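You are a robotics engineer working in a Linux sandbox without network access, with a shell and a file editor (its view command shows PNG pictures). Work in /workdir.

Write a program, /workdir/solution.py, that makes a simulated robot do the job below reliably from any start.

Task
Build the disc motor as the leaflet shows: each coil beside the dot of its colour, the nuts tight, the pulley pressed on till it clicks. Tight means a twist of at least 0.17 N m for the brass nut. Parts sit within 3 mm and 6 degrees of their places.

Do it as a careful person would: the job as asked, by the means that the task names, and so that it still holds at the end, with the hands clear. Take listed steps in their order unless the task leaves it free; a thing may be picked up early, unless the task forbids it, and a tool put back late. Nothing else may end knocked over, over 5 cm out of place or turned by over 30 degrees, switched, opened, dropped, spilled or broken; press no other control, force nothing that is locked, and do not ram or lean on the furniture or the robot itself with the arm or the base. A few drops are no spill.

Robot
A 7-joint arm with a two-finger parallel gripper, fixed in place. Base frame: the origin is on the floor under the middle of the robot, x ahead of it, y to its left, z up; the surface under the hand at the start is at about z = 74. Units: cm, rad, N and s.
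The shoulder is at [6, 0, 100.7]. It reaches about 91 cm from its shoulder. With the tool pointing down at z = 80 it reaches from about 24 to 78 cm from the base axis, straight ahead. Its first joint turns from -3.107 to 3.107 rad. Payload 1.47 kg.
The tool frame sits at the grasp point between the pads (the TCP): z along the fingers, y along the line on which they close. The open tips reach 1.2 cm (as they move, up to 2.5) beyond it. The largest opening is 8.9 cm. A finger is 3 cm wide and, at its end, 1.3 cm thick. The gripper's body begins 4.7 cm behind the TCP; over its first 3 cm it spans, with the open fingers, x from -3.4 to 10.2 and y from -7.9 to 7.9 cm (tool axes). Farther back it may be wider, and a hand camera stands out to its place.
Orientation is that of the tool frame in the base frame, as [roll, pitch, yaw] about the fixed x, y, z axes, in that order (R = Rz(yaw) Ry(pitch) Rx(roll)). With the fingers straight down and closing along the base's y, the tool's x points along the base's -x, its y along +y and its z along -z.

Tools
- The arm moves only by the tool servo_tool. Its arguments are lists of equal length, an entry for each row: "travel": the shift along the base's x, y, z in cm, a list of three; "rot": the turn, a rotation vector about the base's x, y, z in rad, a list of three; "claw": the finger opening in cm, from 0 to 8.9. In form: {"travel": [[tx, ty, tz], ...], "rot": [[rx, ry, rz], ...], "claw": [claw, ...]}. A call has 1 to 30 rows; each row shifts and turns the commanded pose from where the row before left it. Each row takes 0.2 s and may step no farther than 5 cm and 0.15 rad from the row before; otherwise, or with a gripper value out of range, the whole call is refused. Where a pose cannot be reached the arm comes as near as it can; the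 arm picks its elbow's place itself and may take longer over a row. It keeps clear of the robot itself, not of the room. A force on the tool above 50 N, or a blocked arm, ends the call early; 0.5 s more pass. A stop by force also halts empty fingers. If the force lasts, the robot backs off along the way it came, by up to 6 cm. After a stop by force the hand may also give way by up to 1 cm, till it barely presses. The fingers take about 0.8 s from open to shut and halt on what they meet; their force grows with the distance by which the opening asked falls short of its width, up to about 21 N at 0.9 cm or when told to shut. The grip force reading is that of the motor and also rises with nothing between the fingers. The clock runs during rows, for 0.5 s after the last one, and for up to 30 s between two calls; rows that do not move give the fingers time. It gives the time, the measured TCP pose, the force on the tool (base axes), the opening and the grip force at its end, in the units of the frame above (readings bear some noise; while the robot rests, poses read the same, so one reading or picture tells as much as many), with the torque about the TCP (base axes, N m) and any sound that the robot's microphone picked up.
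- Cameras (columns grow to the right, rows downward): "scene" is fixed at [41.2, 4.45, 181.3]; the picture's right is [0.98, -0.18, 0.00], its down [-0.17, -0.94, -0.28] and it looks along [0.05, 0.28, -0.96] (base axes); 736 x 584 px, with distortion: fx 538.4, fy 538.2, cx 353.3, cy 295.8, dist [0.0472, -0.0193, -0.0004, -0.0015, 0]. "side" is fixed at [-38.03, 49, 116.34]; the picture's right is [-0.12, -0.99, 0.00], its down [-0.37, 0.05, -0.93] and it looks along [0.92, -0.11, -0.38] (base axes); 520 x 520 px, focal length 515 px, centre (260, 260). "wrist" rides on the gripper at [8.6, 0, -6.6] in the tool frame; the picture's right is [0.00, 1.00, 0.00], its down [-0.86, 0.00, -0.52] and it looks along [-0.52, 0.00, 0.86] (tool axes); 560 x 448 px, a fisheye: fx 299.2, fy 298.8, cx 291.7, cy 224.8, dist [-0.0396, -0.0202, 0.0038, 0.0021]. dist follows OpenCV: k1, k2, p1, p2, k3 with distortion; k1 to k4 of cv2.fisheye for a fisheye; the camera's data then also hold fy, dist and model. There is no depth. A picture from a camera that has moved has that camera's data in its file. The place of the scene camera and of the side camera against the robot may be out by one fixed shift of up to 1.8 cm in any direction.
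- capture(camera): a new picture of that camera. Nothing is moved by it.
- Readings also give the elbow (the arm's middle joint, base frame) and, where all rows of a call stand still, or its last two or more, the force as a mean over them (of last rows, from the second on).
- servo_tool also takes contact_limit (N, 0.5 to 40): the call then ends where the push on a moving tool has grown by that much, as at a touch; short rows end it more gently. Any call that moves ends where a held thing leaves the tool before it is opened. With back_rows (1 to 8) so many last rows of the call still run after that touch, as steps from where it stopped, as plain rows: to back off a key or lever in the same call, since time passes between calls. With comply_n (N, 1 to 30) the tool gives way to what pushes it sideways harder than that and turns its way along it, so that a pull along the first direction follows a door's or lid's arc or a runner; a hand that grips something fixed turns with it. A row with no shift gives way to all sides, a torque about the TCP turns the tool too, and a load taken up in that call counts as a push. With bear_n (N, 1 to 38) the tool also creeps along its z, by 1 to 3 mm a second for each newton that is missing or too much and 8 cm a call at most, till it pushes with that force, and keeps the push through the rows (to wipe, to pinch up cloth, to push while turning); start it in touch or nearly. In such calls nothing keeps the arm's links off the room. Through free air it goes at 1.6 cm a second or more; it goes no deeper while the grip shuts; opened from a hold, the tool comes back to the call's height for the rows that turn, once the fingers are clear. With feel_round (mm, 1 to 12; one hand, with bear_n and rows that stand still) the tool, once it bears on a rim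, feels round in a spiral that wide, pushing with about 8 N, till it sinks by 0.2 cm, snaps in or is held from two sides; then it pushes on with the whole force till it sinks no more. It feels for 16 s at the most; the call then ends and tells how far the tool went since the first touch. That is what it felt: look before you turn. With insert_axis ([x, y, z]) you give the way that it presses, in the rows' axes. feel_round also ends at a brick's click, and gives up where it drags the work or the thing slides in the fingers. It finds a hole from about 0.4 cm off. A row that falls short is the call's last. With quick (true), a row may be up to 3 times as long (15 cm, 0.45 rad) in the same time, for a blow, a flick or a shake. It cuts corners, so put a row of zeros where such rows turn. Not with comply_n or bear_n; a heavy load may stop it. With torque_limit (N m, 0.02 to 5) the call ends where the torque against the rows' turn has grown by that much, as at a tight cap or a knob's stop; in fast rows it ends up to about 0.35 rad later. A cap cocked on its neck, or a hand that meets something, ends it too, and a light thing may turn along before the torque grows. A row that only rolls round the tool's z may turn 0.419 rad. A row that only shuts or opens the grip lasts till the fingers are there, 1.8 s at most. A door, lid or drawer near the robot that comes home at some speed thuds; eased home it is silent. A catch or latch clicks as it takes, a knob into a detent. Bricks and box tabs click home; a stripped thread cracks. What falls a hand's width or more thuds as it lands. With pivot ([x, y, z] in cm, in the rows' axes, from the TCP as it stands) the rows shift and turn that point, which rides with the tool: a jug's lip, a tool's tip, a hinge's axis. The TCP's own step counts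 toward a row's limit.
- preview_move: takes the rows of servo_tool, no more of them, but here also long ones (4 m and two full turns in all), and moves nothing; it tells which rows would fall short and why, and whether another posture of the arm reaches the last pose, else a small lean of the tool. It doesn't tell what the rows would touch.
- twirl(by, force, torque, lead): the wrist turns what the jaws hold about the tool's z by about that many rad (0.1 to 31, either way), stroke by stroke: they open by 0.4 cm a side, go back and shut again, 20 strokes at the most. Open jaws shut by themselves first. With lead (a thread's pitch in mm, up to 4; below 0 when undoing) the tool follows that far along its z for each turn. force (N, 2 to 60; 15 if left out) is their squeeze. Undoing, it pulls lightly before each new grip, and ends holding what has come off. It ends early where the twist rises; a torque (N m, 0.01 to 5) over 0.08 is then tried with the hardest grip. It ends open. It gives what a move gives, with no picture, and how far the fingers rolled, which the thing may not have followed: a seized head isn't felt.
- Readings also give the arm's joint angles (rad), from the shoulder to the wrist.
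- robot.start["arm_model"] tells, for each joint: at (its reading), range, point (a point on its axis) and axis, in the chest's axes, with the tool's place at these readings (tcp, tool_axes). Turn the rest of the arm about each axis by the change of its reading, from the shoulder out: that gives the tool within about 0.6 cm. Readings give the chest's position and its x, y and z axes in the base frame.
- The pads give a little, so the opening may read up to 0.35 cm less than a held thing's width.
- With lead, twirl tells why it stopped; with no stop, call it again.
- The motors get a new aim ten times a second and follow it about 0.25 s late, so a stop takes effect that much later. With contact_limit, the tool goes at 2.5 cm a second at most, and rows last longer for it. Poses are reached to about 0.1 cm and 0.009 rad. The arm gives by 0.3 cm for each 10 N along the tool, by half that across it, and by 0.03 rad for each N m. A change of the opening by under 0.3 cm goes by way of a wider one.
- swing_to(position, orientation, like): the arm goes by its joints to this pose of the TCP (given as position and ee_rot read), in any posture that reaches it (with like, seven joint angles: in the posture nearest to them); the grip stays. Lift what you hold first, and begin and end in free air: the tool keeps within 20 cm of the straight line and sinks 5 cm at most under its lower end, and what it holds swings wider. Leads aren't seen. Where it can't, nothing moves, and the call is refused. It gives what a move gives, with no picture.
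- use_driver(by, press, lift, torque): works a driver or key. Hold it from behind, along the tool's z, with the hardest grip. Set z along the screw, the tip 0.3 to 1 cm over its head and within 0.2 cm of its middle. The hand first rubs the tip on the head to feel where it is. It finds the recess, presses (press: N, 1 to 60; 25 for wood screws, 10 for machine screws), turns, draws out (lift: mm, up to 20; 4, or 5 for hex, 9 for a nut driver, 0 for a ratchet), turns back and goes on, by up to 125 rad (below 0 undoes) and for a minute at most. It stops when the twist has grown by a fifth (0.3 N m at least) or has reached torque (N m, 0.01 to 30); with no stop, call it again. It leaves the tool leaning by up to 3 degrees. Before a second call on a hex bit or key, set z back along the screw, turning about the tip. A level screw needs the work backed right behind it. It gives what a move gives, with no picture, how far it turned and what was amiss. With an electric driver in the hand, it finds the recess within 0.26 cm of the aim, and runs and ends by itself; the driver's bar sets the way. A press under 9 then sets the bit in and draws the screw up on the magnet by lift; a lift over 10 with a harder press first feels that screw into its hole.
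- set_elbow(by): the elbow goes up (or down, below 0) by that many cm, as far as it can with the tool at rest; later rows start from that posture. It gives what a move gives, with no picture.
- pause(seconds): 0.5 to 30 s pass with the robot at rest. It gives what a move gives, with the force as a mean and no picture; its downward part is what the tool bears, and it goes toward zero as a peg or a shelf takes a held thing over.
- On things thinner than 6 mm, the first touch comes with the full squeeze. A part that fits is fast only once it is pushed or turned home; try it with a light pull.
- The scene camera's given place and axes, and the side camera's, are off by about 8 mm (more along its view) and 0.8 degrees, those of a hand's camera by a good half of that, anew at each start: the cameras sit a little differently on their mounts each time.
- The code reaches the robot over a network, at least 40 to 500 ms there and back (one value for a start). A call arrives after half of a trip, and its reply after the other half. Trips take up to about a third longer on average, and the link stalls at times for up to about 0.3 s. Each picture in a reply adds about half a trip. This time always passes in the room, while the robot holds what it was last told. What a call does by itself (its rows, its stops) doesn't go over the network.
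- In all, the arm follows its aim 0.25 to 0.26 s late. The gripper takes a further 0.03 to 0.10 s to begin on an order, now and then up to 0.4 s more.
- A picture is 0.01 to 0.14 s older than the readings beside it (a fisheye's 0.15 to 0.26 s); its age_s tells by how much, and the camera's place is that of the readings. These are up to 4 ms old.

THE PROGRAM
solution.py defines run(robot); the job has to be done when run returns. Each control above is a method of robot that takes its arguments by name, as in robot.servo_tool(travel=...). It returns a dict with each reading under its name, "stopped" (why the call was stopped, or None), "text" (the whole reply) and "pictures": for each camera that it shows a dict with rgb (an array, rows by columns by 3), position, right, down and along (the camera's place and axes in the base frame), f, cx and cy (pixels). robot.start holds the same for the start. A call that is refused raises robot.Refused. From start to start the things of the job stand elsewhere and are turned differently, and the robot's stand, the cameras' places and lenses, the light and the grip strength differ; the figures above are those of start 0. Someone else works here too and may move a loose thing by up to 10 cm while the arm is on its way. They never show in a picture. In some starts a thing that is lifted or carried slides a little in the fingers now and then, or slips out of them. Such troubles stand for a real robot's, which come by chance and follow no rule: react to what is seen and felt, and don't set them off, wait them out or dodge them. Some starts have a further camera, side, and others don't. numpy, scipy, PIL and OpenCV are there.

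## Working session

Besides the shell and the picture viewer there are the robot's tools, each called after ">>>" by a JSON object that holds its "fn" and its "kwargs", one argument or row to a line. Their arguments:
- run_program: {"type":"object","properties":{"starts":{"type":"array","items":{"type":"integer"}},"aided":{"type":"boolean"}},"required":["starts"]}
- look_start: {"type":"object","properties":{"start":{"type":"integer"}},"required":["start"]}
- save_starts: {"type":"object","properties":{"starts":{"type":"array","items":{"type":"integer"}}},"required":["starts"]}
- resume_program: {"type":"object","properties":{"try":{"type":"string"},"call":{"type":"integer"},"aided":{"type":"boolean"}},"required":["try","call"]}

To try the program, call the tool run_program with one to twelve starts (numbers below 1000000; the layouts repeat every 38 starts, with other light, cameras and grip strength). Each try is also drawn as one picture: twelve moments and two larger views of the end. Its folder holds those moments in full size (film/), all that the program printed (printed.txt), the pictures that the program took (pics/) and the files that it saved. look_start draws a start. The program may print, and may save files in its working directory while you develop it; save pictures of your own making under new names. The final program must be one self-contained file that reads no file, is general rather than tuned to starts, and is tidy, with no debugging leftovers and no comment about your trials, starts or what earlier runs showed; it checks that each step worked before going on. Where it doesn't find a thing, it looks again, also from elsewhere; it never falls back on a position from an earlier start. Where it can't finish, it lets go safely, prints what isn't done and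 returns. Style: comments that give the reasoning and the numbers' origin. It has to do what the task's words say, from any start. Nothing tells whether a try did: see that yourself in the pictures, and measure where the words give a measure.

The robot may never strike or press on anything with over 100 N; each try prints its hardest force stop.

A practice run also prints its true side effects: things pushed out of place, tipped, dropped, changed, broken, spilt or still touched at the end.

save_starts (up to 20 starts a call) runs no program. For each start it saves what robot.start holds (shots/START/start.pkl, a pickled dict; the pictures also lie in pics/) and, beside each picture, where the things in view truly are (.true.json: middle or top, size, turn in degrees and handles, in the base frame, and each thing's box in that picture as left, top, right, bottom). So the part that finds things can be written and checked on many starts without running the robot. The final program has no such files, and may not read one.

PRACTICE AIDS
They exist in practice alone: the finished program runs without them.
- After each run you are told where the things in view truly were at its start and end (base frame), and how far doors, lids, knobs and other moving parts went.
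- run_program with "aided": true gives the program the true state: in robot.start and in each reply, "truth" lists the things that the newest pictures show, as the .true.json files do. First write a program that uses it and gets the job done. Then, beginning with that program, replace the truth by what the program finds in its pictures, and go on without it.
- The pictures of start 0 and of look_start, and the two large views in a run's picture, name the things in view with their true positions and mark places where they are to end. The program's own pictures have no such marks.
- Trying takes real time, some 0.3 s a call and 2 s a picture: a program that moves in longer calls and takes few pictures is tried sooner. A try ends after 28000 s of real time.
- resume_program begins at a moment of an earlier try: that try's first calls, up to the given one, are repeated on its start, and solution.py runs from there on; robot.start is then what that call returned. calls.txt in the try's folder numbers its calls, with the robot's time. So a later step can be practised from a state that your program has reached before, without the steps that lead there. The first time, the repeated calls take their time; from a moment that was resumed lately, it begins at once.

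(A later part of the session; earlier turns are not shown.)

```bash
cd /workdir && cat src/c_vision2.py
```

```text
# Spans of redness, blueness and brightness against the mat. Neutral grey has a redness near 0.11.
TONES = {
    'red': ((0.45, 9), (-0.4, 0.15), (-9, 9)),
    'yellow': ((-0.05, 0.5), (-9, -0.25), (-9, 9)),
    'blue': ((-9, 0.2), (0.17, 9), (-9, 9)),
    'copper': ((0.35, 9), (-9, -0.2), (-9, 9)),
    'green': ((-9, -0.05), (-9, -0.15), (-9, 9)),
    'brass': ((0.07, 0.45), (-0.8, 0), (-0.5, 9)),
    'grey': ((0.045, 0.25), (-0.13, 0.08), (-9, 9)),
    'black': ((-0.15, 0.3), (-0.2, 0.2), (-9, -0.4)),
    'teal': ((-0.6, -0.07), (-0.12, 0.12), (-9, 9)),
    'cream': ((0.08, 0.35), (-0.4, -0.06), (-0.2, 9)),
    'paper': ((0.07, 0.3), (-0.25, 0.02), (-0.1, 9)),
    'mat': ((-0.05, 0.05), (-0.05, 0.05), (-0.7, 9)),
}
COLOURS = ('red', 'yellow', 'blue')

# kind: tone and height of its broadest face, grid for the search, turn after which it looks alike
FACES = {
    'stator': ('grey', DECK, 0.6, 0), 'rack': ('cream', 1.15, 0.5, TAU / 2),
    'leaflet': ('paper', 2.5, 1.0, TAU), 'plate': ('teal', 0.4, 0.6, TAU / 3),
    'rotor': ('grey', 0.7, 0.5, 0), 'coil': (None, 2.4, 0.25, 0), 'pulley': ('red', 1.6, 0.25, 0),
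    'nut': ('brass', 1.95, 0.25, 0), 'bearing': ('grey', 1.2, 0.25, 0),
    'sleeve': ('black', 5.2, 0.2, 0), 'shaft': ('grey', 8.2, 0.2, 0),
}
# Edge scores that count as the real thing: about two thirds of what each gives in a clear view.
CONVINCING = {'stator': 0.3, 'rack': 0.4, 'leaflet': 0.3, 'plate': 0.22, 'rotor': 0.35, 'coil': 0.45,
              'pulley': 0.35, 'nut': 0.36, 'bearing': 0.27, 'sleeve': 0.33, 'shaft': 0.18}


def mat_tint(views):
    """The mat fills much of the views and is less red than floor, paper and metal."""
    values = np.vstack([tints(view.rgb[::4, ::4])[view.free[::4, ::4] > 0] for view in views])
    values = values[values[:, 2] > np.median(values[:, 2]) - 0.3, :2]
    mat = np.median(values[values[:, 0] < np.percentile(values[:, 0], 35)], 0)
    for _ in range(3):
        mat = np.median(values[np.abs(values - mat).max(1) < 0.04], 0)
    return mat


def tone_share(tone, views, points):
    """For each point, the share of the views in which it has this tone; steep views count most."""
    low, high = np.transpose(TONES[tone])
    share, total = 0.0, 0.02
    for view in views:
        pixels = view.project(points)
        values = sample(view.tints, pixels)
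        steepness = (view.eye - points)[..., 2] / np.linalg.norm(view.eye - points, axis=-1)
        weight = sample(view.free, pixels) * steepness ** 3
        share = share + weight * ((values > low) & (values < high)).all(-1)
        total = total + weight
    return (share / total).astype(np.float32)


def patch(thing, centre, radius, z):
    """Points on a small level circle of the thing."""
    return apply(thing.pose, np.array([[centre[0] + x, centre[1] + y, z]
                                       for x, y in around(radius, range(0, 360, 30))]))


def best_views(thing, views, count=4):
    middle = apply(thing.pose, [[0, 0, min(thing.shape.height, 5) / 2]])
    showing = [view for view in views if sample(view.free, view.project(middle))[0] > 0.5]
    return sorted(showing, key=lambda view: np.linalg.norm(view.eye - middle))[:count]


def blobs(kind, tone, views, centre, span, count):
    """Likely poses near centre: where the kind's outline is filled by its tone, and the rim isn't."""
    _, height, step, period = FACES[kind]
    shape = SHAPES[kind]

    def grid(half):
        axis = np.arange(-int(half / step), int(half / step) + 1) * step
        return np.stack(np.meshgrid(axis, axis, [0]), -1)[:, :, 0]

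    places, near = grid(span) + centre, grid(shape.radius + 2)
    heights = (0.4, height / 2, height) if kind == 'sleeve' else (height,)
    share = np.prod([tone_share(tone, views, places + z * UP) for z in heights], 0)
    turns = np.arange(0, period, 1.5 / shape.radius) if period else [0]
    x, y, r = shape.solids[np.abs(shape.solids[:, 4] - height) < 0.3, :3].T[:, :, None, None]
    responses = []
    for turn in turns:
        own = apply(make_pose(turn=-turn * UP), near)
        out = (np.hypot(own[..., 0] - x, own[..., 1] - y) - r).min(0)
        inside, rim = out < 0, (out > 0.3) & (out < 0.3 + 3 * step)
        responses.append(cv2.filter2D(share, -1, inside / inside.sum() - 0.8 * rim / rim.sum()))
        if kind == 'leaflet':  # it is set up to be read from the robot's side
            responses[-1] *= places @ heading(turn + TAU / 4) > 0.6 * np.hypot(places[..., 0], places[..., 1])
    best = np.max(responses, 0)
    poses = []
    while len(poses) < count and best.max() > 0.15:
        at = np.unravel_index(best.argmax(), best.shape)
        poses.append(make_pose(places[at], turns[np.argmax([r[at] for r in responses])] * UP))
        best[np.linalg.norm(places - places[at], axis=2) < np.clip(shape.radius, 1.5, 8)] = 0
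    return poses


def settle(thing, views, others, span):
    """Search within span of the thing's supposed place, fit it there and return its edge score."""
    turned = thing.shape.radius > 8
    slide(thing, views, others, span, max(0.1, span / 8))
    if turned:
        spin(thing, views, others, np.linspace(-1.2, 1.2, 13) / thing.shape.radius)
    return fit(thing, views, others, LEVEL_AND_YAW if turned else LEVEL)


def find_stator(views, table):
    """The stator, roughly: a grey disc, turned so that its green terminal block is in place."""
    found = []
    for pose in blobs('stator', 'grey', views, table * UP, 100, 4):
        stator = Thing('stator', pose)
        turns = np.arange(0, TAU, 0.05)
        block = np.array([[x, y, 2.8] for x in np.linspace(-2, 2, 9) for y in (-7.4, -8.0, -8.6)])
        points = np.array([apply(nudged(pose, [0, 0, 0, 0, 0, turn]), block) for turn in turns])
        green = tone_share('green', views, points).mean(1)
        stator.pose = nudged(pose, [0, 0, 0, 0, 0, np.angle((green ** 3 * np.exp(1j * turns)).sum())])
        showing = best_views(stator, views, 1)
        if showing:
            slide(stator, showing, (), 2.5, 0.25)
            spin(stator, showing, (), np.linspace(-0.3, 0.3, 21))
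            score = settle(stator, showing, (), 1.0)
            found.append((score + green.max(), stator))
    return max(found, key=lambda f: f[0])[1] if found else None


def find(kind, colour, views, centre, span, count, others):
    """Up to count things of this kind that stand near centre, apart from the others; best first."""
    poses = blobs(kind, colour or FACES[kind][0], views, centre, span, count + 10)
    if kind == 'shaft':  # its sides mirror the mat, so its holes in the rack are tried as well
        poses += [make_pose(apply(rack.pose, [x, 0, 0.1])) for rack in others if rack.kind == 'rack'
                  for x in RACK_HOLES]
    candidates = []
    for pose in poses:
        thing = Thing(kind, pose, colour)
        showing = best_views(thing, views)
        on_mat = showing and tone_share('mat', showing, patch(thing, (0, 0), thing.shape.radius + 3, 0)).mean() > 0.15
        if on_mat and np.hypot(*thing.position[:2]) < 105 and not overlaps(thing, others):
            thing.score = settle(thing, showing, others, 3 * FACES[kind][2])
            candidates.append(thing)
    found = []
    for thing in sorted(candidates, key=lambda thing: -thing.score):
        if thing.score > CONVINCING[kind] and not overlaps(thing, [*others, *found]):
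            found.append(thing)
    log('find', kind, colour, [round(t.score, 2) for t in found], [round(t.score, 2) for t in candidates if t not in found and t.score > 0.15])  #DBG
    return found[:count]


def still_there(thing, views, others):
    seen = Thing(thing.kind, thing.pose)
    score = settle(seen, best_views(seen, views), others, 0.4)
    return score > CONVINCING[thing.kind] and np.linalg.norm(seen.position - thing.position) < 0.35


def overlaps(thing, others):
    """Whether the thing's middle lies within something else; only the shaft belongs in the rack."""
    for other in others:
        if other is not thing and (thing.kind, other.kind) != ('shaft', 'rack'):
            x, y, r = other.shape.solids[:, :3].T
            middle = other.local(thing.position)
            if (np.hypot(middle[0] - x, middle[1] - y) < r + 0.5).any():
                return True
    return False



# ---------------------------------------------------------------- finding what has fallen

def tones_of(kind, colour):
    return (colour, 'copper') if colour else ('grey', 'black') if kind in ('bearing', 'rotor') else (FACES[kind][0],)


def own_tone(kind, colour, views, points):
    return np.minimum(sum(tone_share(tone, views, points) for tone in tones_of(kind, colour)), 1)


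def peaks(places, strength, spacing, count):
    found, strength = [], strength.copy()
    while len(found) < count and strength.max() > 0.05:
        found.append((strength.max(), places.reshape(-1, 3)[strength.argmax()]))
        strength[np.linalg.norm(places - found[-1][1], axis=-1) < spacing] = 0
    return found


def unclaimed(places, things, margin):
    """1 for the places that lie outside all of the things."""
    result = np.ones(places.shape[:-1], np.float32)
    for thing in things:
        near = np.hypot(*np.moveaxis(places - thing.position, -1, 0)[:2]) < thing.shape.radius + margin
        local = thing.local(places[near])
        x, y, r, bottom, top = thing.shape.solids.T[:, :, None]
        inside = ((np.hypot(local[:, 0] - x, local[:, 1] - y) < r + margin)
                  & (local[:, 2] > bottom - margin) & (local[:, 2] < top + margin))
        result[near] *= ~inside.any(0)
    return result


def spots_on_bench(kind, colour, views, centre, others, count):
    """Where something of this part's size covers the mat that none of the others accounts for."""
    shape, step = SHAPES[kind], 0.4
    axis = np.arange(-70, 70, step)
    places = (lattice(axis, axis, [min(shape.radius, shape.height / 2)]) + centre).reshape(len(axis), -1, 3)
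    free = unclaimed(places, others, 0.6)
    covered = (1 - tone_share('mat', views, places)) ** 2 * free
    strength = cv2.GaussianBlur(covered * (1 + own_tone(kind, colour, views, places)) / 2,
                                (0, 0), 0.4 * shape.extent / step)
    reach = int((shape.extent + 3) / step)
    rim = np.hypot(*np.mgrid[-reach:reach + 1, -reach:reach + 1]) * step - shape.extent - 2
    rim = np.abs(rim) < 1
    return peaks(places, strength - cv2.filter2D(covered, -1, rim / rim.sum()), 2 * shape.extent, count)


def spots_on_motor(kind, colour, views, stator, others, count):
    """Where all views show this part's tone, in free space on and round the stator."""
    shape, step = SHAPES[kind], 0.4
    axis = np.arange(-13, 13, step)
    places = (lattice(axis, axis, np.arange(0.4, 12, step)) + stator.position).reshape(len(axis), len(axis), -1, 3)
    share = own_tone(kind, colour, views, places) ** 3 * unclaimed(places, others, 0.3)
    return peaks(places, gaussian_filter(share, 0.4 * shape.extent / step), shape.extent, count)


def attitudes(kind, resting):
    """The ways a part may be tipped, 15 degrees apart; on the open bench it stands or lies flat."""
    widest = 3 if SHAPES[kind].radius > 5 else 6 if kind in TWO_ENDED else 12
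    for steps in range(0, widest + 1, 6 if resting else 1):
        lean = steps * TAU / 24
        for way in np.linspace(0, TAU, int(23.9 * np.sin(lean)) + 1, endpoint=False):
            for turn in np.arange(0, TAU / 3, 0.15) if kind == 'plate' else [0]:
                yield make_pose(turn=lean * heading(way)) @ make_pose(turn=turn * UP)


def contrast(thing, views):
    """By how much the part's tone fills its outline more than a band round it, from -1 to 1."""
    result = []
    for view in views:
        inside = np.zeros(view.free.shape, np.uint8)
        for solid in thing.shape.solids:
            outline = view.project(apply(thing.pose, Shape.skin_of(*solid)))
            cv2.fillConvexPoly(inside, cv2.convexHull(np.rint(outline).astype(np.int32)), 1)
        band = cv2.dilate(inside, np.ones((15, 15), np.uint8)) - inside
        tone = view.has_tone(tones_of(thing.kind, thing.colour))
        result.append(np.subtract(*[(tone * view.free * mask).sum() / ((view.free * mask).sum() + 20)
                                    for mask in (inside, band)]))
    return np.mean(result)


def locate(kind, colour, centre, views, others, table):
    """The part near centre, in the attitude that best explains the edges and the colours."""
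    shape = SHAPES[kind]
    room = cKDTree(np.vstack([other.skin for other in others])).query(centre)[0]
    resting = room > shape.extent and centre[2] < table + 3
    others = [other for other in others if np.linalg.norm(other.middle - centre) < other.shape.extent + 10]
    tones = [cv2.GaussianBlur(view.has_tone(tones_of(kind, colour)), (0, 0), 2) for view in views]
    skin = shape.skin[::len(shape.skin) // 60 + 1]

    def best_shift(pose, span, step):
        thing = Thing(kind, pose, colour)
        gap = thing.skin[:, 2].min() - table
        if resting or gap < 0:
            thing.pose, gap = nudged(pose, [0, 0, -gap, 0, 0, 0]), 0
        axis = np.arange(-span, span + step / 2, step)
        shifts = lattice(axis, axis, [0] if resting else axis[(axis > -gap - 0.2) & (np.abs(axis) < 1)])
        points = apply(thing.pose, skin) + shifts[:, None]
        merit = evidence(thing, views, others, shifts, coarse=True) + 30 * sum(
            sample(tone, view.project(points)).mean(1) for tone, view in zip(tones, views))
        return merit.max(), make_pose(shifts[merit.argmax()]) @ thing.pose

    def turned(pose, turn):
        middle = apply(pose, shape.middle)
        return make_pose(middle, turn) @ make_pose(-middle) @ pose

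    tries = [best_shift(make_pose(centre) @ attitude @ make_pose(-shape.middle), *((2, 0.2) if resting else (1.2, 0.3)))
             for attitude in attitudes(kind, resting)]
    found = []
    for _, pose in sorted(tries, key=lambda pair: -pair[0])[:5]:
        for angle in (0.1, 0.05, 0.04):
            turns = angle * np.vstack([np.eye(3), -np.eye(3), 0 * UP])
            pose = max((best_shift(turned(pose, turn), 0.3, 0.1) for turn in turns), key=lambda pair: pair[0])[1]
        found.append(Thing(kind, pose, colour))

    def merit(thing):
        thing.score = fit(thing, views, others, ANY_WAY)
        return evidence(thing, views, others)[0] + 30 * len(views) * contrast(thing, views)

    thing = max(found, key=merit)
    if kind in ('nut', 'pulley', 'shaft'):
        thing = max((thing, thing.flipped()), key=merit)
    log('locate', kind, centre, 'rest' * int(resting), [(round(t.score, 2), int(evidence(t, views, others)[0]), round(contrast(t, views), 2), int(np.degrees(lean_of(t.pose)))) for t in [thing] + found[:3]], thing.middle, thing.pose[:3, 2])  #DBG
    if kind in TWO_ENDED and thing.pose[2, 2] < 0:
        thing = thing.flipped()
    if lean_of(thing.pose) < 0.15 and abs(thing.position[2] - table) < 0.3:
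        thing.pose = make_pose([*thing.position[:2], table], yaw_of(thing.pose) * UP)
    thing.score = fit(thing, views, others, LEVEL_AND_YAW, (1.5,))
    return thing
```

```bash
cd /workdir && cat src/d_arm.py
```

```text
# ---------------------------------------------------------------- the arm

# An aim is the array [x, y, z, yaw, tilt]. yaw is the side of the hand on which the camera
# stands; a tilt above 0 swings the fingers up toward that side. The fingers always close level.

# Link lengths, from the robot's arm_model.
SHOULDER = np.array([6.0, 0.0, 100.7])
UPPER_ARM, FOREARM, WRIST_OFFSET, HAND_LENGTH = 29.77, 35.12, 7.6, 24.68
STRETCH = UPPER_ARM + FOREARM - 0.9  # kept in hand, as a straight elbow steers badly
ROLL_LIMIT = 2.85                    # the last joint ends at 3.1 rad
OPEN = 8.9
BENCH_HEIGHT = 74.0                  # as given; the calibration measures it

# Palm, camera, flange and wrist (offset to any side) as x, y and z spans in the tool frame.
BODY = [((-3.8, 3.8), (-6.6, 6.6), (-16, -5.2)), ((3, 10.3), (-2.6, 2.6), (-13, -4.7)),
        ((-7, 7), (-6, 6), (-30, -12)), ((-12, 12), (-12, 12), (-30, -20.5))]
# The tilts at which camera and wrist just clear the bench. They are a right angle apart, so a
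# lying part gripped at one of them stands at the other.
STEEPEST = (-0.55, 1.02)


class Trouble(Exception):
    """A step didn't work out; the bench has to be looked over before the next try."""


def bearing_of(point):
    return np.arctan2(point[1] - SHOULDER[1], point[0] - SHOULDER[0])


def range_of(point):
    return np.hypot(point[0] - SHOULDER[0], point[1] - SHOULDER[1])


def polar_aim(bearing, distance, z, yaw, tilt):
    return np.array([*(SHOULDER + distance * heading(bearing))[:2], z, yaw, tilt])


def hand_pose(aim):
    pose = make_pose(aim[:3])
    pose[:3, :3] = Rotation.from_euler('xyz', [np.pi, -aim[4], aim[3]]).as_matrix()
    return pose


def raised(aim, by):
    return aim + [0, 0, by, 0, 0]


def overhead(aim):
    """Above everything on the bench, the leaflet included."""
    return within_reach(raised(aim, max(0, 103 - aim[2])))


def wrist_distance(aim):
    """From the shoulder to the wrist joint, with the wrist's offset turned toward the shoulder."""
    axis = hand_pose(aim)[:3, 2]
    flange = aim[:3] - HAND_LENGTH * axis - SHOULDER
    along = flange @ axis
    return np.hypot(along, np.linalg.norm(flange - along * axis) - WRIST_OFFSET)


def reachable(aim):
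    """Neither too far nor too near; and a steep tilt only roughly in the plane of the arm."""
    sideways = abs(aim[3] - bearing_of(aim)) > 1.3 and not -0.3 < aim[4] < 0.55
    return 17 < wrist_distance(aim) < STRETCH and upright_posture(aim)[5] > -1.5 and not sideways


def within_reach(aim):
    """The aim, drawn in toward the shoulder as far as needed."""
    while wrist_distance(aim) > STRETCH + 0.3 and range_of(aim) > 30:
        aim = polar_aim(bearing_of(aim), range_of(aim) - 0.3, *aim[2:])
    return aim


def upright_posture(aim):
    """Joint angles with the elbow straight above the line to the hand, which leaves the last
    joint its whole range. The two constants are the bends built into upper arm and forearm."""
    bearing, axis = bearing_of(aim), hand_pose(aim)[:3, 2]
    pitch = np.arctan2(axis @ heading(bearing), -axis[2])
    out = range_of(aim) - HAND_LENGTH * np.sin(pitch) - WRIST_OFFSET * np.cos(pitch)
    up = aim[2] - SHOULDER[2] + HAND_LENGTH * np.cos(pitch) - WRIST_OFFSET * np.sin(pitch)
    span = np.clip(np.hypot(out, up), 10, STRETCH)
    elbow = np.arccos((span ** 2 - UPPER_ARM ** 2 - FOREARM ** 2) / (2 * UPPER_ARM * FOREARM))
    upper = np.arctan2(out, up) - np.arccos((UPPER_ARM ** 2 + span ** 2 - FOREARM ** 2) / (2 * UPPER_ARM * span))
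    second, fourth = upper - 0.1773, elbow + 0.1773 + 0.2226
    return [bearing, second, 0.0, fourth, 0.0, np.pi - pitch - second - fourth, bearing - aim[3]]


def path(start, end, step):
    """Aims from start to end, on an arc round the shoulder, no more than step or 0.14 rad apart."""
    a, b = ([bearing_of(aim), range_of(aim), *aim[2:]] for aim in (start, end))
    length = np.linalg.norm([(b[0] - a[0]) * max(a[1], b[1]), b[1] - a[1], b[2] - a[2]])
    count = int(max(length / step, np.hypot(b[3] - a[3], b[4] - a[4]) / 0.14)) + 1
    return [polar_aim(*values) for values in np.linspace(a, b, count + 1)[1:]]


def clearance(aim, boxes, points):
    """The least distance from the points to boxes that ride on the hand; below 0 in overlap."""
    hand = hand_pose(aim)
    local = ((points - hand[:3, 3]) @ hand[:3, :3]).astype(np.float32)
    local = local[(np.abs(local[:, :2]) < 15).all(1) & (local[:, 2] < 12)]
    boxes = np.array(boxes, np.float32)
    out = np.maximum(boxes[:, None, :, 0] - local, local - boxes[:, None, :, 1])
    return (np.linalg.norm(np.maximum(out, 0), axis=2) + np.minimum(out.max(2), 0)).min(initial=5)


def lowest(aim, boxes):
    """The height of the boxes' lowest corner."""
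    return aim[2] + (np.array(boxes) * hand_pose(aim)[2, :3, None]).min(2).sum(1).min()


class Arm:
    """Keeps the commanded aim, as servo_tool takes only steps from the last one."""

    def __init__(self, robot):
        self.robot = robot
        self.claw = OPEN
        self.mount, self.mat = MOUNT, None
        self.aim = None
        self.sounds = ''
        self.note(robot.start)

    def note(self, reply):
        self.reply, self.gap = reply, reply['finger_gap']
        self.sounds += str(reply.get('heard') or '')
        self.hand = make_pose(reply['position'])
        self.hand[:3, :3] = Rotation.from_euler('xyz', reply['ee_rot']).as_matrix()
        if self.aim is not None: log('   ', reply['clock'], self.hand[:3, 3], 'e', self.hand[:3, 3] - self.aim[:3], (Rotation.from_matrix(self.hand[:3, :3] @ hand_pose(self.aim)[:3, :3].T).as_rotvec() * 100).round(1), 'F', np.array(reply['force']), 'g', self.gap, 'q', np.array(reply['joint angles'])[[2, 4, 5, 6]], (reply['stopped'] or '')[:110], reply.get('heard', ''))  #DBG
        return reply

    def catch_up(self, rough_yaw=None):
        """After a call that ended early or steered itself, the aim is where the hand now is.
        A rough yaw, or else the last joint, tells which whole turn the hand is in."""
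        position = self.hand[:3, 3]
        if rough_yaw is None:
            rough_yaw = bearing_of(position) - self.reply['joint angles'][6]
        self.aim = np.array([*position, rough_yaw + wrap(yaw_of(self.hand) - rough_yaw),
                             np.arctan2(self.hand[2, 0], -self.hand[2, 2])])

    @property
    def contorted(self):
        """At steep tilts the servo may turn the wrist over; undoing that takes a wide sweep."""
        return abs(self.reply['joint angles'][4]) > 1.3

    def swing(self, aim):
        """Go to the aim by the joints. This also sets the posture and wipes out summed errors."""
        orientation = Rotation.from_matrix(hand_pose(aim)[:3, :3]).as_euler('xyz')
        reply = self.robot.swing_to(position=aim[:3].tolist(), orientation=orientation.tolist(),
                                    like=[float(angle) for angle in upright_posture(aim)])
        self.aim = aim
        if self.note(reply)['stopped']:
            self.catch_up()
            raise Trouble(reply['stopped'])

    def try_swing(self, aim):
        try:
            self.swing(aim)
        except self.robot.Refused:
            log('REFUSED', aim)  #DBG
            return False
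        return True

    def rows(self, aims, **options):
        """Run through the aims, one row each; tells why that ended early, if it did."""
        for first in range(0, len(aims), 30):
            part = [self.aim, *aims[first:first + 30]]
            poses = [hand_pose(aim) for aim in part]
            pairs = list(zip(poses, poses[1:]))
            reply = self.robot.servo_tool(
                travel=[(b[:3, 3] - a[:3, 3]).tolist() for a, b in pairs],
                rot=[Rotation.from_matrix(b[:3, :3] @ a[:3, :3].T).as_rotvec().tolist() for a, b in pairs],
                claw=[self.claw] * len(pairs), **options)
            self.aim = part[-1]
            stopped = self.note(reply)['stopped'] or ('out of reach' in reply['text'] and 'out of reach')
            if stopped:
                if stopped == 'out of reach': log('SHORT', [l for l in reply['text'].split('\n') if 'out of' in l])  #DBG
                self.catch_up(part[np.argmin([np.abs(pose - self.hand).sum() for pose in poses])][3])
                return stopped
        return None

    def move(self, *aims, step=3.0, **options):
        starts = (self.aim, *aims)
        return self.rows([aim for a, b in zip(starts, aims) for aim in path(a, b, step)], **options)

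    def grip(self, opening):
        self.claw = opening
        self.rows([self.aim])

    def look(self):
        """A picture lags the readings by up to 0.26 s, so the arm has to come to rest first."""
        self.note(self.robot.pause(seconds=0.5))
        picture = self.robot.capture(camera='wrist')['pictures']['wrist']
        view = View(picture, self.hand[:3, 3], self.gap, self.mount)
        if self.mat is not None:
            view.set_mat(self.mat)
        self.looks = getattr(self, 'looks', 0) + 1; log('look', self.looks)  #DBG
        job = self.job; pickle.dump(dict(pic={k: v for k, v in picture.items() if k != 'rgb'}, tcp=self.hand[:3, 3], gap=self.gap, mount=self.mount, mat=self.mat, things=[(t.kind, t.pose, t.colour) for t in (job.things() if job.stator else [])], held=job.held and (job.held.kind, job.grasp, job.held.colour)), DUMP); DUMP.flush()  #DBG
        return view

    def look_from(self, aims):
        """A view from each of the aims that the arm can get to."""
        return [self.look() for aim in aims if self.try_swing(aim)]
```

```bash
cd /workdir && sed -n 1,400p src/e_job.py
```

```text
# ---------------------------------------------------------------- the job

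# width: where the part is gripped. tips: height of the finger tips above its foot, which keeps
# them off whatever stands round its seat. span: the stretch of its axis that has this width.
# slack: a lean from which it falls back on its foot, about half of that at which it topples.
Grip = namedtuple('Grip', 'width tips span slack')
GRIPS = {'bearing': Grip(2.8, 0.65, (0.1, 1.1), 0.6), 'coil': Grip(3.2, 1.35, (0.1, 2.3), 0.5),
         'shaft': Grip(1.2, 6.1, (4.5, 7.0), 0), 'rotor': Grip(2.8, 1.0, (1.1, 2.1), 0),
         'sleeve': Grip(1.6, 3.2, (2.8, 4.8), 0), 'plate': Grip(4.0, 0.6, (0.65, 1.25), 0),
         'nut': Grip(2.5, 0.9, (0.9, 1.9), 0.25), 'pulley': Grip(3.4, 0.3, (0.1, 1.5), 0.6)}
# A way to grip a part; plain if the hand is upright on an upright part, as most seats need it.
Plan = namedtuple('Plan', 'merit room aim width opening plain')

ROLLS = np.linspace(-ROLL_LIMIT, ROLL_LIMIT, 39)
STROKE, PITCH, THREAD = 5.4, 0.1, 8.3  # one turn of the wrist; the studs' pitch; where a nut bites


class Seat:
    """A part's place on the stator; entry is the height at which its foot first meets anything."""

    def __init__(self, name, kind, place, height, entry):
        self.name, self.kind, self.place, self.height, self.entry = name, kind, place, height, entry
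        self.colour, self.done = None, False


def leaflet_steps():
    """The seats in the leaflet's order. Heights are above the stator's foot."""
    middle, shaft_top, stud_top = (0, 0), 10.1, 9.0
    return [Seat('lower bearing', 'bearing', middle, DECK, 2.35),
            *[Seat('coil', 'coil', pole, DECK, 4.3) for pole in POLES],
            Seat('shaft', 'shaft', middle, 1.9, 3.0),
            Seat('rotor', 'rotor', middle, 4.55, shaft_top),
            *[Seat('sleeve', 'sleeve', stud, DECK, stud_top) for stud in STUDS],
            Seat('bearing plate', 'plate', middle, 7.0, shaft_top),
            Seat('upper bearing', 'bearing', middle, 7.4, shaft_top),
            *[Seat('nut', 'nut', stud, 7.7, stud_top) for stud in STUDS],
            Seat('pulley', 'pulley', middle, 8.9, shaft_top)]


def aim_with(tool_point, point, yaw, tilt):
    """The aim that brings a point of the hand to a point of the room."""
    return np.array([*(point - hand_pose([0, 0, 0, yaw, tilt])[:3, :3] @ tool_point), yaw, tilt])


def way_to_rest(kind, axis):
    """For a held part with this axis (tool frame): the least lean at which the hand can put it
    down (upright, lying or on its head), and the hand's tilt for that, as mild as may be."""
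    if abs(axis[1]) > 0.7:  # held by its ends
        return TAU / 4, 0.0
    for lean in (0, TAU / 4, -TAU / 4, np.pi):
        exact = wrap(np.arctan2(axis[0], -axis[2]) + lean)
        slack = min(GRIPS[kind].slack, 0.25 if lean else 1)
        tilt = np.clip(np.clip(exact, STEEPEST[0], 0.6), exact - slack, exact + slack)
        if STEEPEST[0] - 0.1 < tilt < STEEPEST[1] + 0.15:
            return abs(lean), tilt


def upright_plans(thing, points, rolls, tilts):
    """Grasps from above. A tilted hand reaches farther, but pinches with its fingers' low corners."""
    width, tips, *_ = GRIPS[thing.kind]
    for tilt, roll in lattice(tilts, rolls):
        yaw, ahead = bearing_of(thing.position) + roll, max(0.4, 1.5 - 2.2 * tilt)
        height = tips if thing.kind == 'plate' else max(0.3, tips - ahead * np.tan(tilt))
        corner = thing.position - ahead * heading(yaw) + height * UP
        aim = aim_with([-1.5, 0, finger_tip(width)], corner, yaw, tilt)
        if reachable(aim) and reachable(raised(aim, 4)):
            for spare in (1.4, 0.7):
                room = clearance(aim, finger_boxes(width + spare) + BODY, points)
                merit = 4 * min(room, 0.4) + min(room, 1.5) + 0.4 * spare - 0.1 * abs(roll)
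                yield Plan(merit - (1.5 + tilt) * (tilt > 0), room, aim, width, width + spare, tilt == 0)


def awkward_plans(thing, points, table):
    """Grasps of a fallen or hemmed-in part. The fingers close level, so they must close across
    its axis, or along it if it lies flat. Grasps that can bring it nearer to upright rank first."""
    shape, axis, bearing = thing.shape, thing.pose[:3, 2], bearing_of(thing.middle)
    width, _, span, _ = GRIPS[thing.kind]
    line = apply(thing.pose, np.outer(np.linspace(*span, 9), UP))
    along = np.arctan2(axis[1], axis[0]) - bearing
    rolls = ROLLS[1::3] if abs(axis[2]) > 0.99 else wrap(along + np.array([0, np.pi]))
    ways = [(roll, width, line) for roll in rolls]
    if abs(axis[2]) < 0.1 and shape.height < 6:
        ends = thing.middle + np.outer(np.linspace(-0.6, 0.6, 9), UP)
        ways += [(wrap(along + side), shape.height, ends) for side in (-TAU / 4, TAU / 4)]
    points, tilts = np.vstack([points, thing.skin]), (*STEEPEST, -0.4, -0.2, 0, 0.25, 0.5, 0.65, 0.82)
    for (roll, width, line), tilt in product(ways, tilts):
        axes, tip = hand_pose([0, 0, 0, bearing + roll, tilt])[:3, :3], finger_tip(width)
        lean, last_tilt = way_to_rest(thing.kind, axis @ axes)
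        progress = lean < lean_of(thing.pose) - 0.7
        last_height = -((thing.skin - line[4]) @ axes @ hand_pose([0, 0, 0, 0, last_tilt])[2, :3]).min()
        for x in np.arange(-1.2, 1.3, 0.2):
            # The fingers' low corners must clear the bench now, and when the part is put down.
            deepest = min((height - 0.12 - 1.55 * abs(np.sin(t)) - x * np.sin(t)) / np.cos(t)
                          for height, t in ((line[4, 2] - table, tilt), (last_height, last_tilt)))
            for depth, spare in product({min(deepest, 1.4), min(deepest, 0.4)}, (1.4, 0.7)):
                held = (line - line[4]) @ axes + [x, 0, tip - depth]
                cover = (np.mean((np.abs(held[:, 0]) < 1.4) & (held[:, 2] < tip - 0.1))
                         * np.linalg.norm(line[8] - line[0]))
                aim = aim_with(held[4], line[4], bearing + roll, tilt)
                if (abs(roll) < ROLL_LIMIT and cover > 0.4 and lowest(aim, BODY) > table + 0.5
                        and reachable(aim) and reachable(raised(aim, 4))):
                    room = clearance(aim, finger_boxes(width + spare) + BODY, points)
                    merit = (10 * min(room, 0.25) + min(room, 0.7) + min(cover, 1.2) + min(1.5 - abs(x), depth, 0.7)
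                             + 2.5 * progress - 0.5 * (width != GRIPS[thing.kind].width)
                             - 0.1 * abs(roll) - 0.7 * max(abs(tilt), abs(last_tilt)) ** 2)
                    yield Plan(merit, room, aim, width, width + spare, False)


class Job:
    def __init__(self, robot):
        self.arm = Arm(robot)
        self.arm.job = self  #DBG
        self.seats = leaflet_steps()
        self.stator = None
        self.fixtures, self.loose = [], []
        # The part in the hand, its pose in the hand's frame and the fingers' gap on it.
        self.held = self.grasp = self.width = None
        self.bench = None  # an outline that is known to lie on the bench
        self.last_seen = self.arm.hand[:3, 3]  # where the hand was when a part went missing
        # The scene camera is pointed at the work, which tells where to look. Its axis is followed
        # down to the bench's given height.
        scene = robot.start['pictures']['scene']
        eye, along = np.array(scene['position']), np.array(scene['along'])
        self.facing = bearing_of(eye + along * (BENCH_HEIGHT - eye[2]) / along[2])

    @property
    def table(self):
        return self.stator.position[2]

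    def seat_position(self, seat, height):
        return apply(self.stator.pose, [*seat.place, height])

    def seated(self, seat):
        return Thing(seat.kind, self.stator.pose @ make_pose([*seat.place, seat.height]), seat.colour)

    def motor(self):
        return [self.stator, *[self.seated(seat) for seat in self.seats if seat.done]]

    def things(self, but=None):
        return [thing for thing in (*self.motor(), *self.fixtures, *self.loose) if thing is not but]

    def obstacles(self, but=None):
        """Points on all that is in the way. The hand comes from above, so overhangs reach down."""
        overhangs = [part.skin - depth * UP for part in self.motor()[1:] if part.shape.radius > 5
                     for depth in (1.5, 3.0)]
        return np.vstack([thing.skin for thing in self.things(but)] + overhangs)

    # ------------------------------------------------------------ moving about

    def travel(self, goal):
        """Up, across and down, as low as what stands on the way allows."""
        arm, points = self.arm, self.obstacles()
        boxes = finger_boxes(max(arm.claw, arm.gap)) + BODY
        if self.held:
            skin = apply(self.grasp, self.held.shape.skin)
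            boxes.append(np.transpose([skin.min(0), skin.max(0)]))

        def clear(aim):
            return lowest(aim, boxes) > self.table + 1.0 and clearance(aim, boxes, points) > 1.0

        for z in np.arange(min(arm.aim[2], goal[2], 105), 106, 0.75):
            first, last = (within_reach(raised(aim, max(0, z - aim[2]))) for aim in (arm.aim, goal))
            if clear(first) and clear(last) and all(map(clear, path(first, last, 1.5))):
                break
        log('travel', goal, 'z', z)  #DBG
        if self.held and DROPS.get(self.step): self.drop_test(first, last)  #DBG
        # The servo cuts corners by what it covers in its 0.25 s lag, so the top gets a row of rest.
        across = [] if arm.contorted or abs(last[4] - first[4]) > 0.9 else path(first, last, 3.5)
        stopped = arm.rows(path(arm.aim, first, 2.0) + [first] + across)
        if stopped in (None, 'out of reach'):
            # On a long way the servo lets the elbow wander; a swing puts the posture right.
            if not across or arm.contorted or not arm.try_swing(last):
                arm.move(overhead(arm.aim))
                arm.swing(overhead(last))
            self.check_grip()
            stopped = np.abs(goal - arm.aim).max() > 0.1 and arm.move(last, goal, step=1.5)
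        if stopped:
            raise Trouble(f'the arm was stopped on its way ({stopped})')

    def drop_test(self, first, last):  #DBG
        arm = self.arm; share = DROPS[self.step].pop(0); way = path(first, last, 3.5); k = max(1, int(round(share * len(way))))  #DBG
        if share < 0: return  #DBG
        arm.rows(path(arm.aim, first, 2.0) + [first] + way[:k]); arm.claw = arm.gap + 1.5  #DBG
        arm.rows((way[k:k + 2] + [way[min(k + 1, len(way) - 1)]] * 4)[:4]); raise Trouble('TEST DROP')  #DBG

    def withdraw(self):
        """Straight up to above everything, and open."""
        arm = self.arm
        if arm.aim is None:  # the starting posture is not one that aims describe
            arm.note(arm.robot.servo_tool(travel=[[0, 0, max(0, 106 - arm.hand[2, 3]) / 8]] * 8,
                                          rot=[[0, 0, 0]] * 8, claw=[OPEN] * 8))
        else:
            arm.move(overhead(arm.aim))
            arm.grip(OPEN)

    # ------------------------------------------------------------ looking over the bench

    def fan(self, shift):
        """Views straight down from two arcs; the fingers hide different strips in each."""
        self.withdraw()
        # Beyond 1.9 rad the arm would meet the robot's own body.
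        bearings = np.linspace(*np.clip(self.facing + shift + np.array([-1.3, 1.3]), -1.9, 1.9), 11)
        if bearing_of(self.arm.hand[:3, 3]) > self.facing:
            bearings = bearings[::-1]
        # 0.543 rad is the camera's own slant.
        views = self.arm.look_from([polar_aim(bearing, (60, 38)[i % 2], 103, bearing, 0.543)
                                    for i, bearing in enumerate(bearings)])
        if len(views) < 3:
            raise Trouble('the arm could not get over the bench')
        return views

    def views_round(self, point):
        """Close views from above and from three sides, well clear of all that is known."""
        views, boxes, points = [], finger_boxes(OPEN) + BODY, self.obstacles()
        self.arm.grip(OPEN)
        for roll, tilt in ((-2.0, 0), (0, 0), (0, 0.5), (2.0, 0)):
            aim = within_reach(aim_with([0, 0, 10.5], point, bearing_of(point) + roll, tilt))
            while clearance(aim, boxes, points) < 4:
                aim = within_reach(raised(aim, 1))
            self.travel(aim)
            views.append(self.arm.look())
        return views

    def first_look(self, views):
        """Find the stator, calibrate the camera on it and read its dots."""
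        arm = self.arm
        arm.mat = mat_tint(views)
        for view in views:
            view.set_mat(arm.mat)
        stator = find_stator(views, BENCH_HEIGHT)
        if stator is None or settle(stator, best_views(stator, views, 1), (), 1) < 0.2:
            raise Trouble('the stator was not found')
        # Different rolls and tilts tell the camera's offsets apart from the stator's place.
        aims = [aim_with([0, 0, 15], stator.position + DECK * UP, bearing_of(stator.position) + roll, tilt)
                for roll, tilt in ((0, 0.6), (1.0, 0.35), (2.2, 0), (0, 0), (-1.0, 0.35), (-2.2, 0))]
        aims = [within_reach(raised(aim, max(0, stator.position[2] + 17 - aim[2]))) for aim in aims]
        arm.swing(overhead(aims[0]))
        close = arm.look_from(aims)
        mount = calibrate(stator, close + best_views(stator, views, 3))
        log('mount', (np.linalg.inv(MOUNT) @ mount)[:3, 3], stator.position, np.degrees(yaw_of(stator.pose)), [round(scores(stator, [v])[0], 2) for v in close])  #DBG
        if len(close) < 4 or min(scores(stator, [view])[0] for view in close) < CONVINCING['stator']:
            raise Trouble('the views of the stator disagree')
        for view in views:
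            view.set_mount(mount)
        for seat, dot in zip([seat for seat in self.seats if seat.kind == 'coil'], DOTS):
            points = patch(stator, dot, 0.25, DECK)
            seat.colour = max(COLOURS, key=lambda colour: tone_share(colour, close, points).mean())
        if any(sum(seat.colour == colour for seat in self.seats) != 2 for colour in COLOURS):
            raise Trouble('the dots could not be read')
        arm.mount, self.stator = mount, stator

    def follow_stator(self, views):
        """Find the stator again, which may have been pushed by up to 12 cm and turned."""
        if settle(self.stator, best_views(self.stator, views), self.motor()[1:], 0.6) > CONVINCING['stator']:
            return
        showing = best_views(self.stator, views, 3)
        guesses = [Thing('stator', nudged(self.stator.pose, [0, 0, 0, 0, 0, turn]))
                   for turn in np.linspace(-0.9, 0.9, 31)]
        self.stator = max(guesses, key=lambda guess: slide(guess, showing, (), 12, 0.4))
        if settle(self.stator, best_views(self.stator, views), (), 0.6) < 0.15:
            raise Trouble('the stator was not found')

    def survey(self, attempt):
        """List the parts that are still to be fitted. Later attempts look from other places."""
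        views = self.fan((0, 0.13, -0.13, 0.3, -0.3)[attempt % 5])
        if self.stator is None:
            self.first_look(views)
        else:
            self.follow_stator(views)
        centre = polar_aim(self.facing, 45, self.table, 0, 0)[:3]
        for kind in ('leaflet', 'rack'):
            if all(thing.kind != kind for thing in self.fixtures):
                self.fixtures += find(kind, None, views, centre, 80, 1, [self.stator])
        self.loose = [thing for thing in self.loose if still_there(thing, views, self.things(thing))]
        newcomers = []
        for (kind, colour), count in sorted(self.missing().items(), key=lambda item: list(FACES).index(item[0][0])):
            newcomers += find(kind, colour, views, centre, 80, count, self.things() + newcomers)
        for t in self.fixtures + self.loose + newcomers: log('  ', t.kind, t.colour or '', t.position, t.score, 'new' * (t in newcomers))  #DBG
        # From afar a fallen part can pass for a standing one, so doubtful ones get a closer look.
        self.loose += newcomers
        for thing in newcomers:
            if self.bench is not None or thing.score < 1.2 * CONVINCING[thing.kind]:
                self.loose.remove(thing)
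                self.examine(thing.kind, thing.colour, thing.middle)
        if self.bench is None:
            self.bench = cv2.convexHull(np.float32([t.position[:2] for t in (self.stator, *self.loose)]))
        for kind, colour in self.missing().elements():
            self.hunt(kind, colour, views, centre, 2 + attempt)

    def missing(self):
        return (Counter((seat.kind, seat.colour) for seat in self.seats if not seat.done)
                - Counter((thing.kind, thing.colour) for thing in self.loose))

    def on_bench(self, spot, margin):
        return cv2.pointPolygonTest(self.bench, spot[:2].tolist(), True) > -margin

    def examine(self, kind, colour, centre):
        """Look closely for a part near centre, however it lies, and list it if it is there."""
        views, others = self.views_round(centre), self.things()
        thing = locate(kind, colour, centre, views, others, self.table)
        twin = any(np.linalg.norm(thing.middle - other.middle) < 1
                   for other in others if other.kind == kind or other in self.loose)
        log('EXAMINED', kind, thing.score, contrast(thing, views), 'twin' * twin, thing.middle, 'lean', np.degrees(lean_of(thing.pose)))  #DBG
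        # Edges and colour must both speak for it; on the steel of the motor, steel has no contrast.
        if twin or thing.score + max(contrast(thing, views), 0.6 * thing.score) < 0.75 or thing.score < 0.22:
            return None
        self.loose.append(thing)
        return thing

    def hunt(self, kind, colour, views, centre, count):
        """A part that isn't standing on the bench has fallen over, or onto the motor."""
        spots = [(strength - 0.008 * np.hypot(*(spot - self.last_seen)[:2]), spot)
                 for strength, spot in spots_on_bench(kind, colour, views, centre, self.things(), 40)
                 if self.on_bench(spot, 15) and range_of(spot) < 90]
        spots = sorted(spots, key=lambda pair: -pair[0])[:count]
        log('HUNT', kind, colour, [(round(float(s), 2), p) for s, p in spots])  #DBG
        if spots and spots[0][0] > 0.1 and self.examine(kind, colour, spots.pop(0)[1]):
            return
        views = self.views_round(self.stator.position + 4 * UP)
        spots = spots_on_motor(kind, colour, views, self.stator, self.things(), count) + spots
        log('HUNT motor', [(round(float(s), 2), p) for s, p in spots])  #DBG
        for _, spot in sorted(spots, key=lambda pair: -pair[0]):
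            if self.examine(kind, colour, spot):
                return

    def check_stator(self, view):
        before = self.stator.pose
        others = [*self.things(), *([self.held] if self.held else [])]
        score = fit(self.stator, [view], others, LEVEL_AND_YAW)
        if score < CONVINCING['stator']:
            score = settle(self.stator, [view], others, 1.5)
        log('stator', score, self.stator.position - before[:3, 3], np.degrees(wrap(yaw_of(self.stator.pose) - yaw_of(before))))  #DBG
        if score < 0.2:
            self.stator.pose = before
            raise Trouble('the stator is not where it was')

    # ------------------------------------------------------------ picking up and setting down

    def plan_grasp(self, thing, rolls=ROLLS):
        points = self.obstacles(thing)
        points = points[np.hypot(*(points - thing.middle).T[:2]) < 35]
        plans = list(upright_plans(thing, points, rolls, (0, 0.2, 0.35, 0.5, 0.65, 0.8))) if thing.upright else []
        plan = max(plans, key=lambda plan: plan.merit, default=None)
        if not thing.upright or (plan and plan.room < 0.1):
            plans = list(awkward_plans(thing, points, self.table))
            if thing.kind in TWO_ENDED and lean_of(thing.pose) > 0.8:
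                # Either end may become the foot; the hand's side of the part then decides.
                plans += awkward_plans(thing.flipped(), points, self.table)
            other = max(plans, key=lambda plan: plan.merit, default=None)
            if plan is None or (other and other.room > plan.room + 0.1):
                plan = other
        log('plan', thing.kind, plan and [np.round(x, 2) for x in plan[:5]])  #DBG
        return plan

    def pick(self, thing, plan):
        """Grip the thing and measure how it sits in the hand."""
        arm = self.arm
        log('PICK', thing.kind, thing.colour, thing.position)  #DBG
        if plan is None:
            raise Trouble(f'the {thing.kind} is out of reach')
        rise = thing.skin[:, 2].max() - lowest(plan.aim, finger_boxes(plan.width))
        arm.claw = max(plan.opening, min(arm.claw, plan.opening + 1))
        self.travel(within_reach(raised(plan.aim, rise + 1.8)))
        arm.grip(plan.opening)
        # The thing may have been moved while the arm was on its way, so the last look is from close by.
        seen, views, others = Thing(thing.kind, thing.pose), [arm.look()], self.things(thing)
        score = settle(seen, views, others, 0.8)
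        log('hover', thing.kind, score, scores(thing, views, others)[0], seen.position - thing.position)  #DBG
        if score < CONVINCING[thing.kind] * (1 if thing.upright else 0.6):
            self.loose.remove(thing)
            raise Trouble(f'the {thing.kind} is not where it was')
        aim = plan.aim
        # A fallen part was measured from four sides, which one view outweighs only by a clear gain.
        if thing.upright or score > scores(thing, views, others)[0] + 0.12:
            aim, thing.pose = aim + [*seen.position - thing.position, 0, 0], seen.pose
        if arm.move(raised(aim, rise + 0.8), aim, step=0.45, contact_limit=5) and arm.aim[2] > aim[2] + 0.25:
            self.loose.remove(thing)
            raise Trouble(f'the fingers met something on the way down to the {thing.kind}')
        arm.grip(0)
        self.loose.remove(thing)
        if abs(arm.gap - plan.width) > 0.35:
            arm.grip(plan.opening)
            raise Trouble(f'the fingers missed the {thing.kind}')
        view = arm.look()
        # The fingers have pushed it into their middle.
        closing = view.hand[:3, 1]
        thing.pose = make_pose(closing * (closing @ (view.hand[:3, 3] - thing.middle))) @ thing.pose
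        before = thing.position.copy()  #DBG
        if thing.upright:
            score = settle(thing, [view], self.things(), 0.3)
        self.held, self.grasp, self.width = thing, np.linalg.inv(view.hand) @ thing.pose, arm.gap
        log('gripped', score, thing.position - before, 'in hand', self.grasp[:3, 3])  #DBG
        if not thing.upright:
            self.check_held(view)
        if thing.kind in TWO_ENDED and way_to_rest(thing.kind, -self.grasp[:3, 2])[0] < self.rest[0]:
            self.grasp = Thing(thing.kind, self.grasp).flipped().pose

    @property
```

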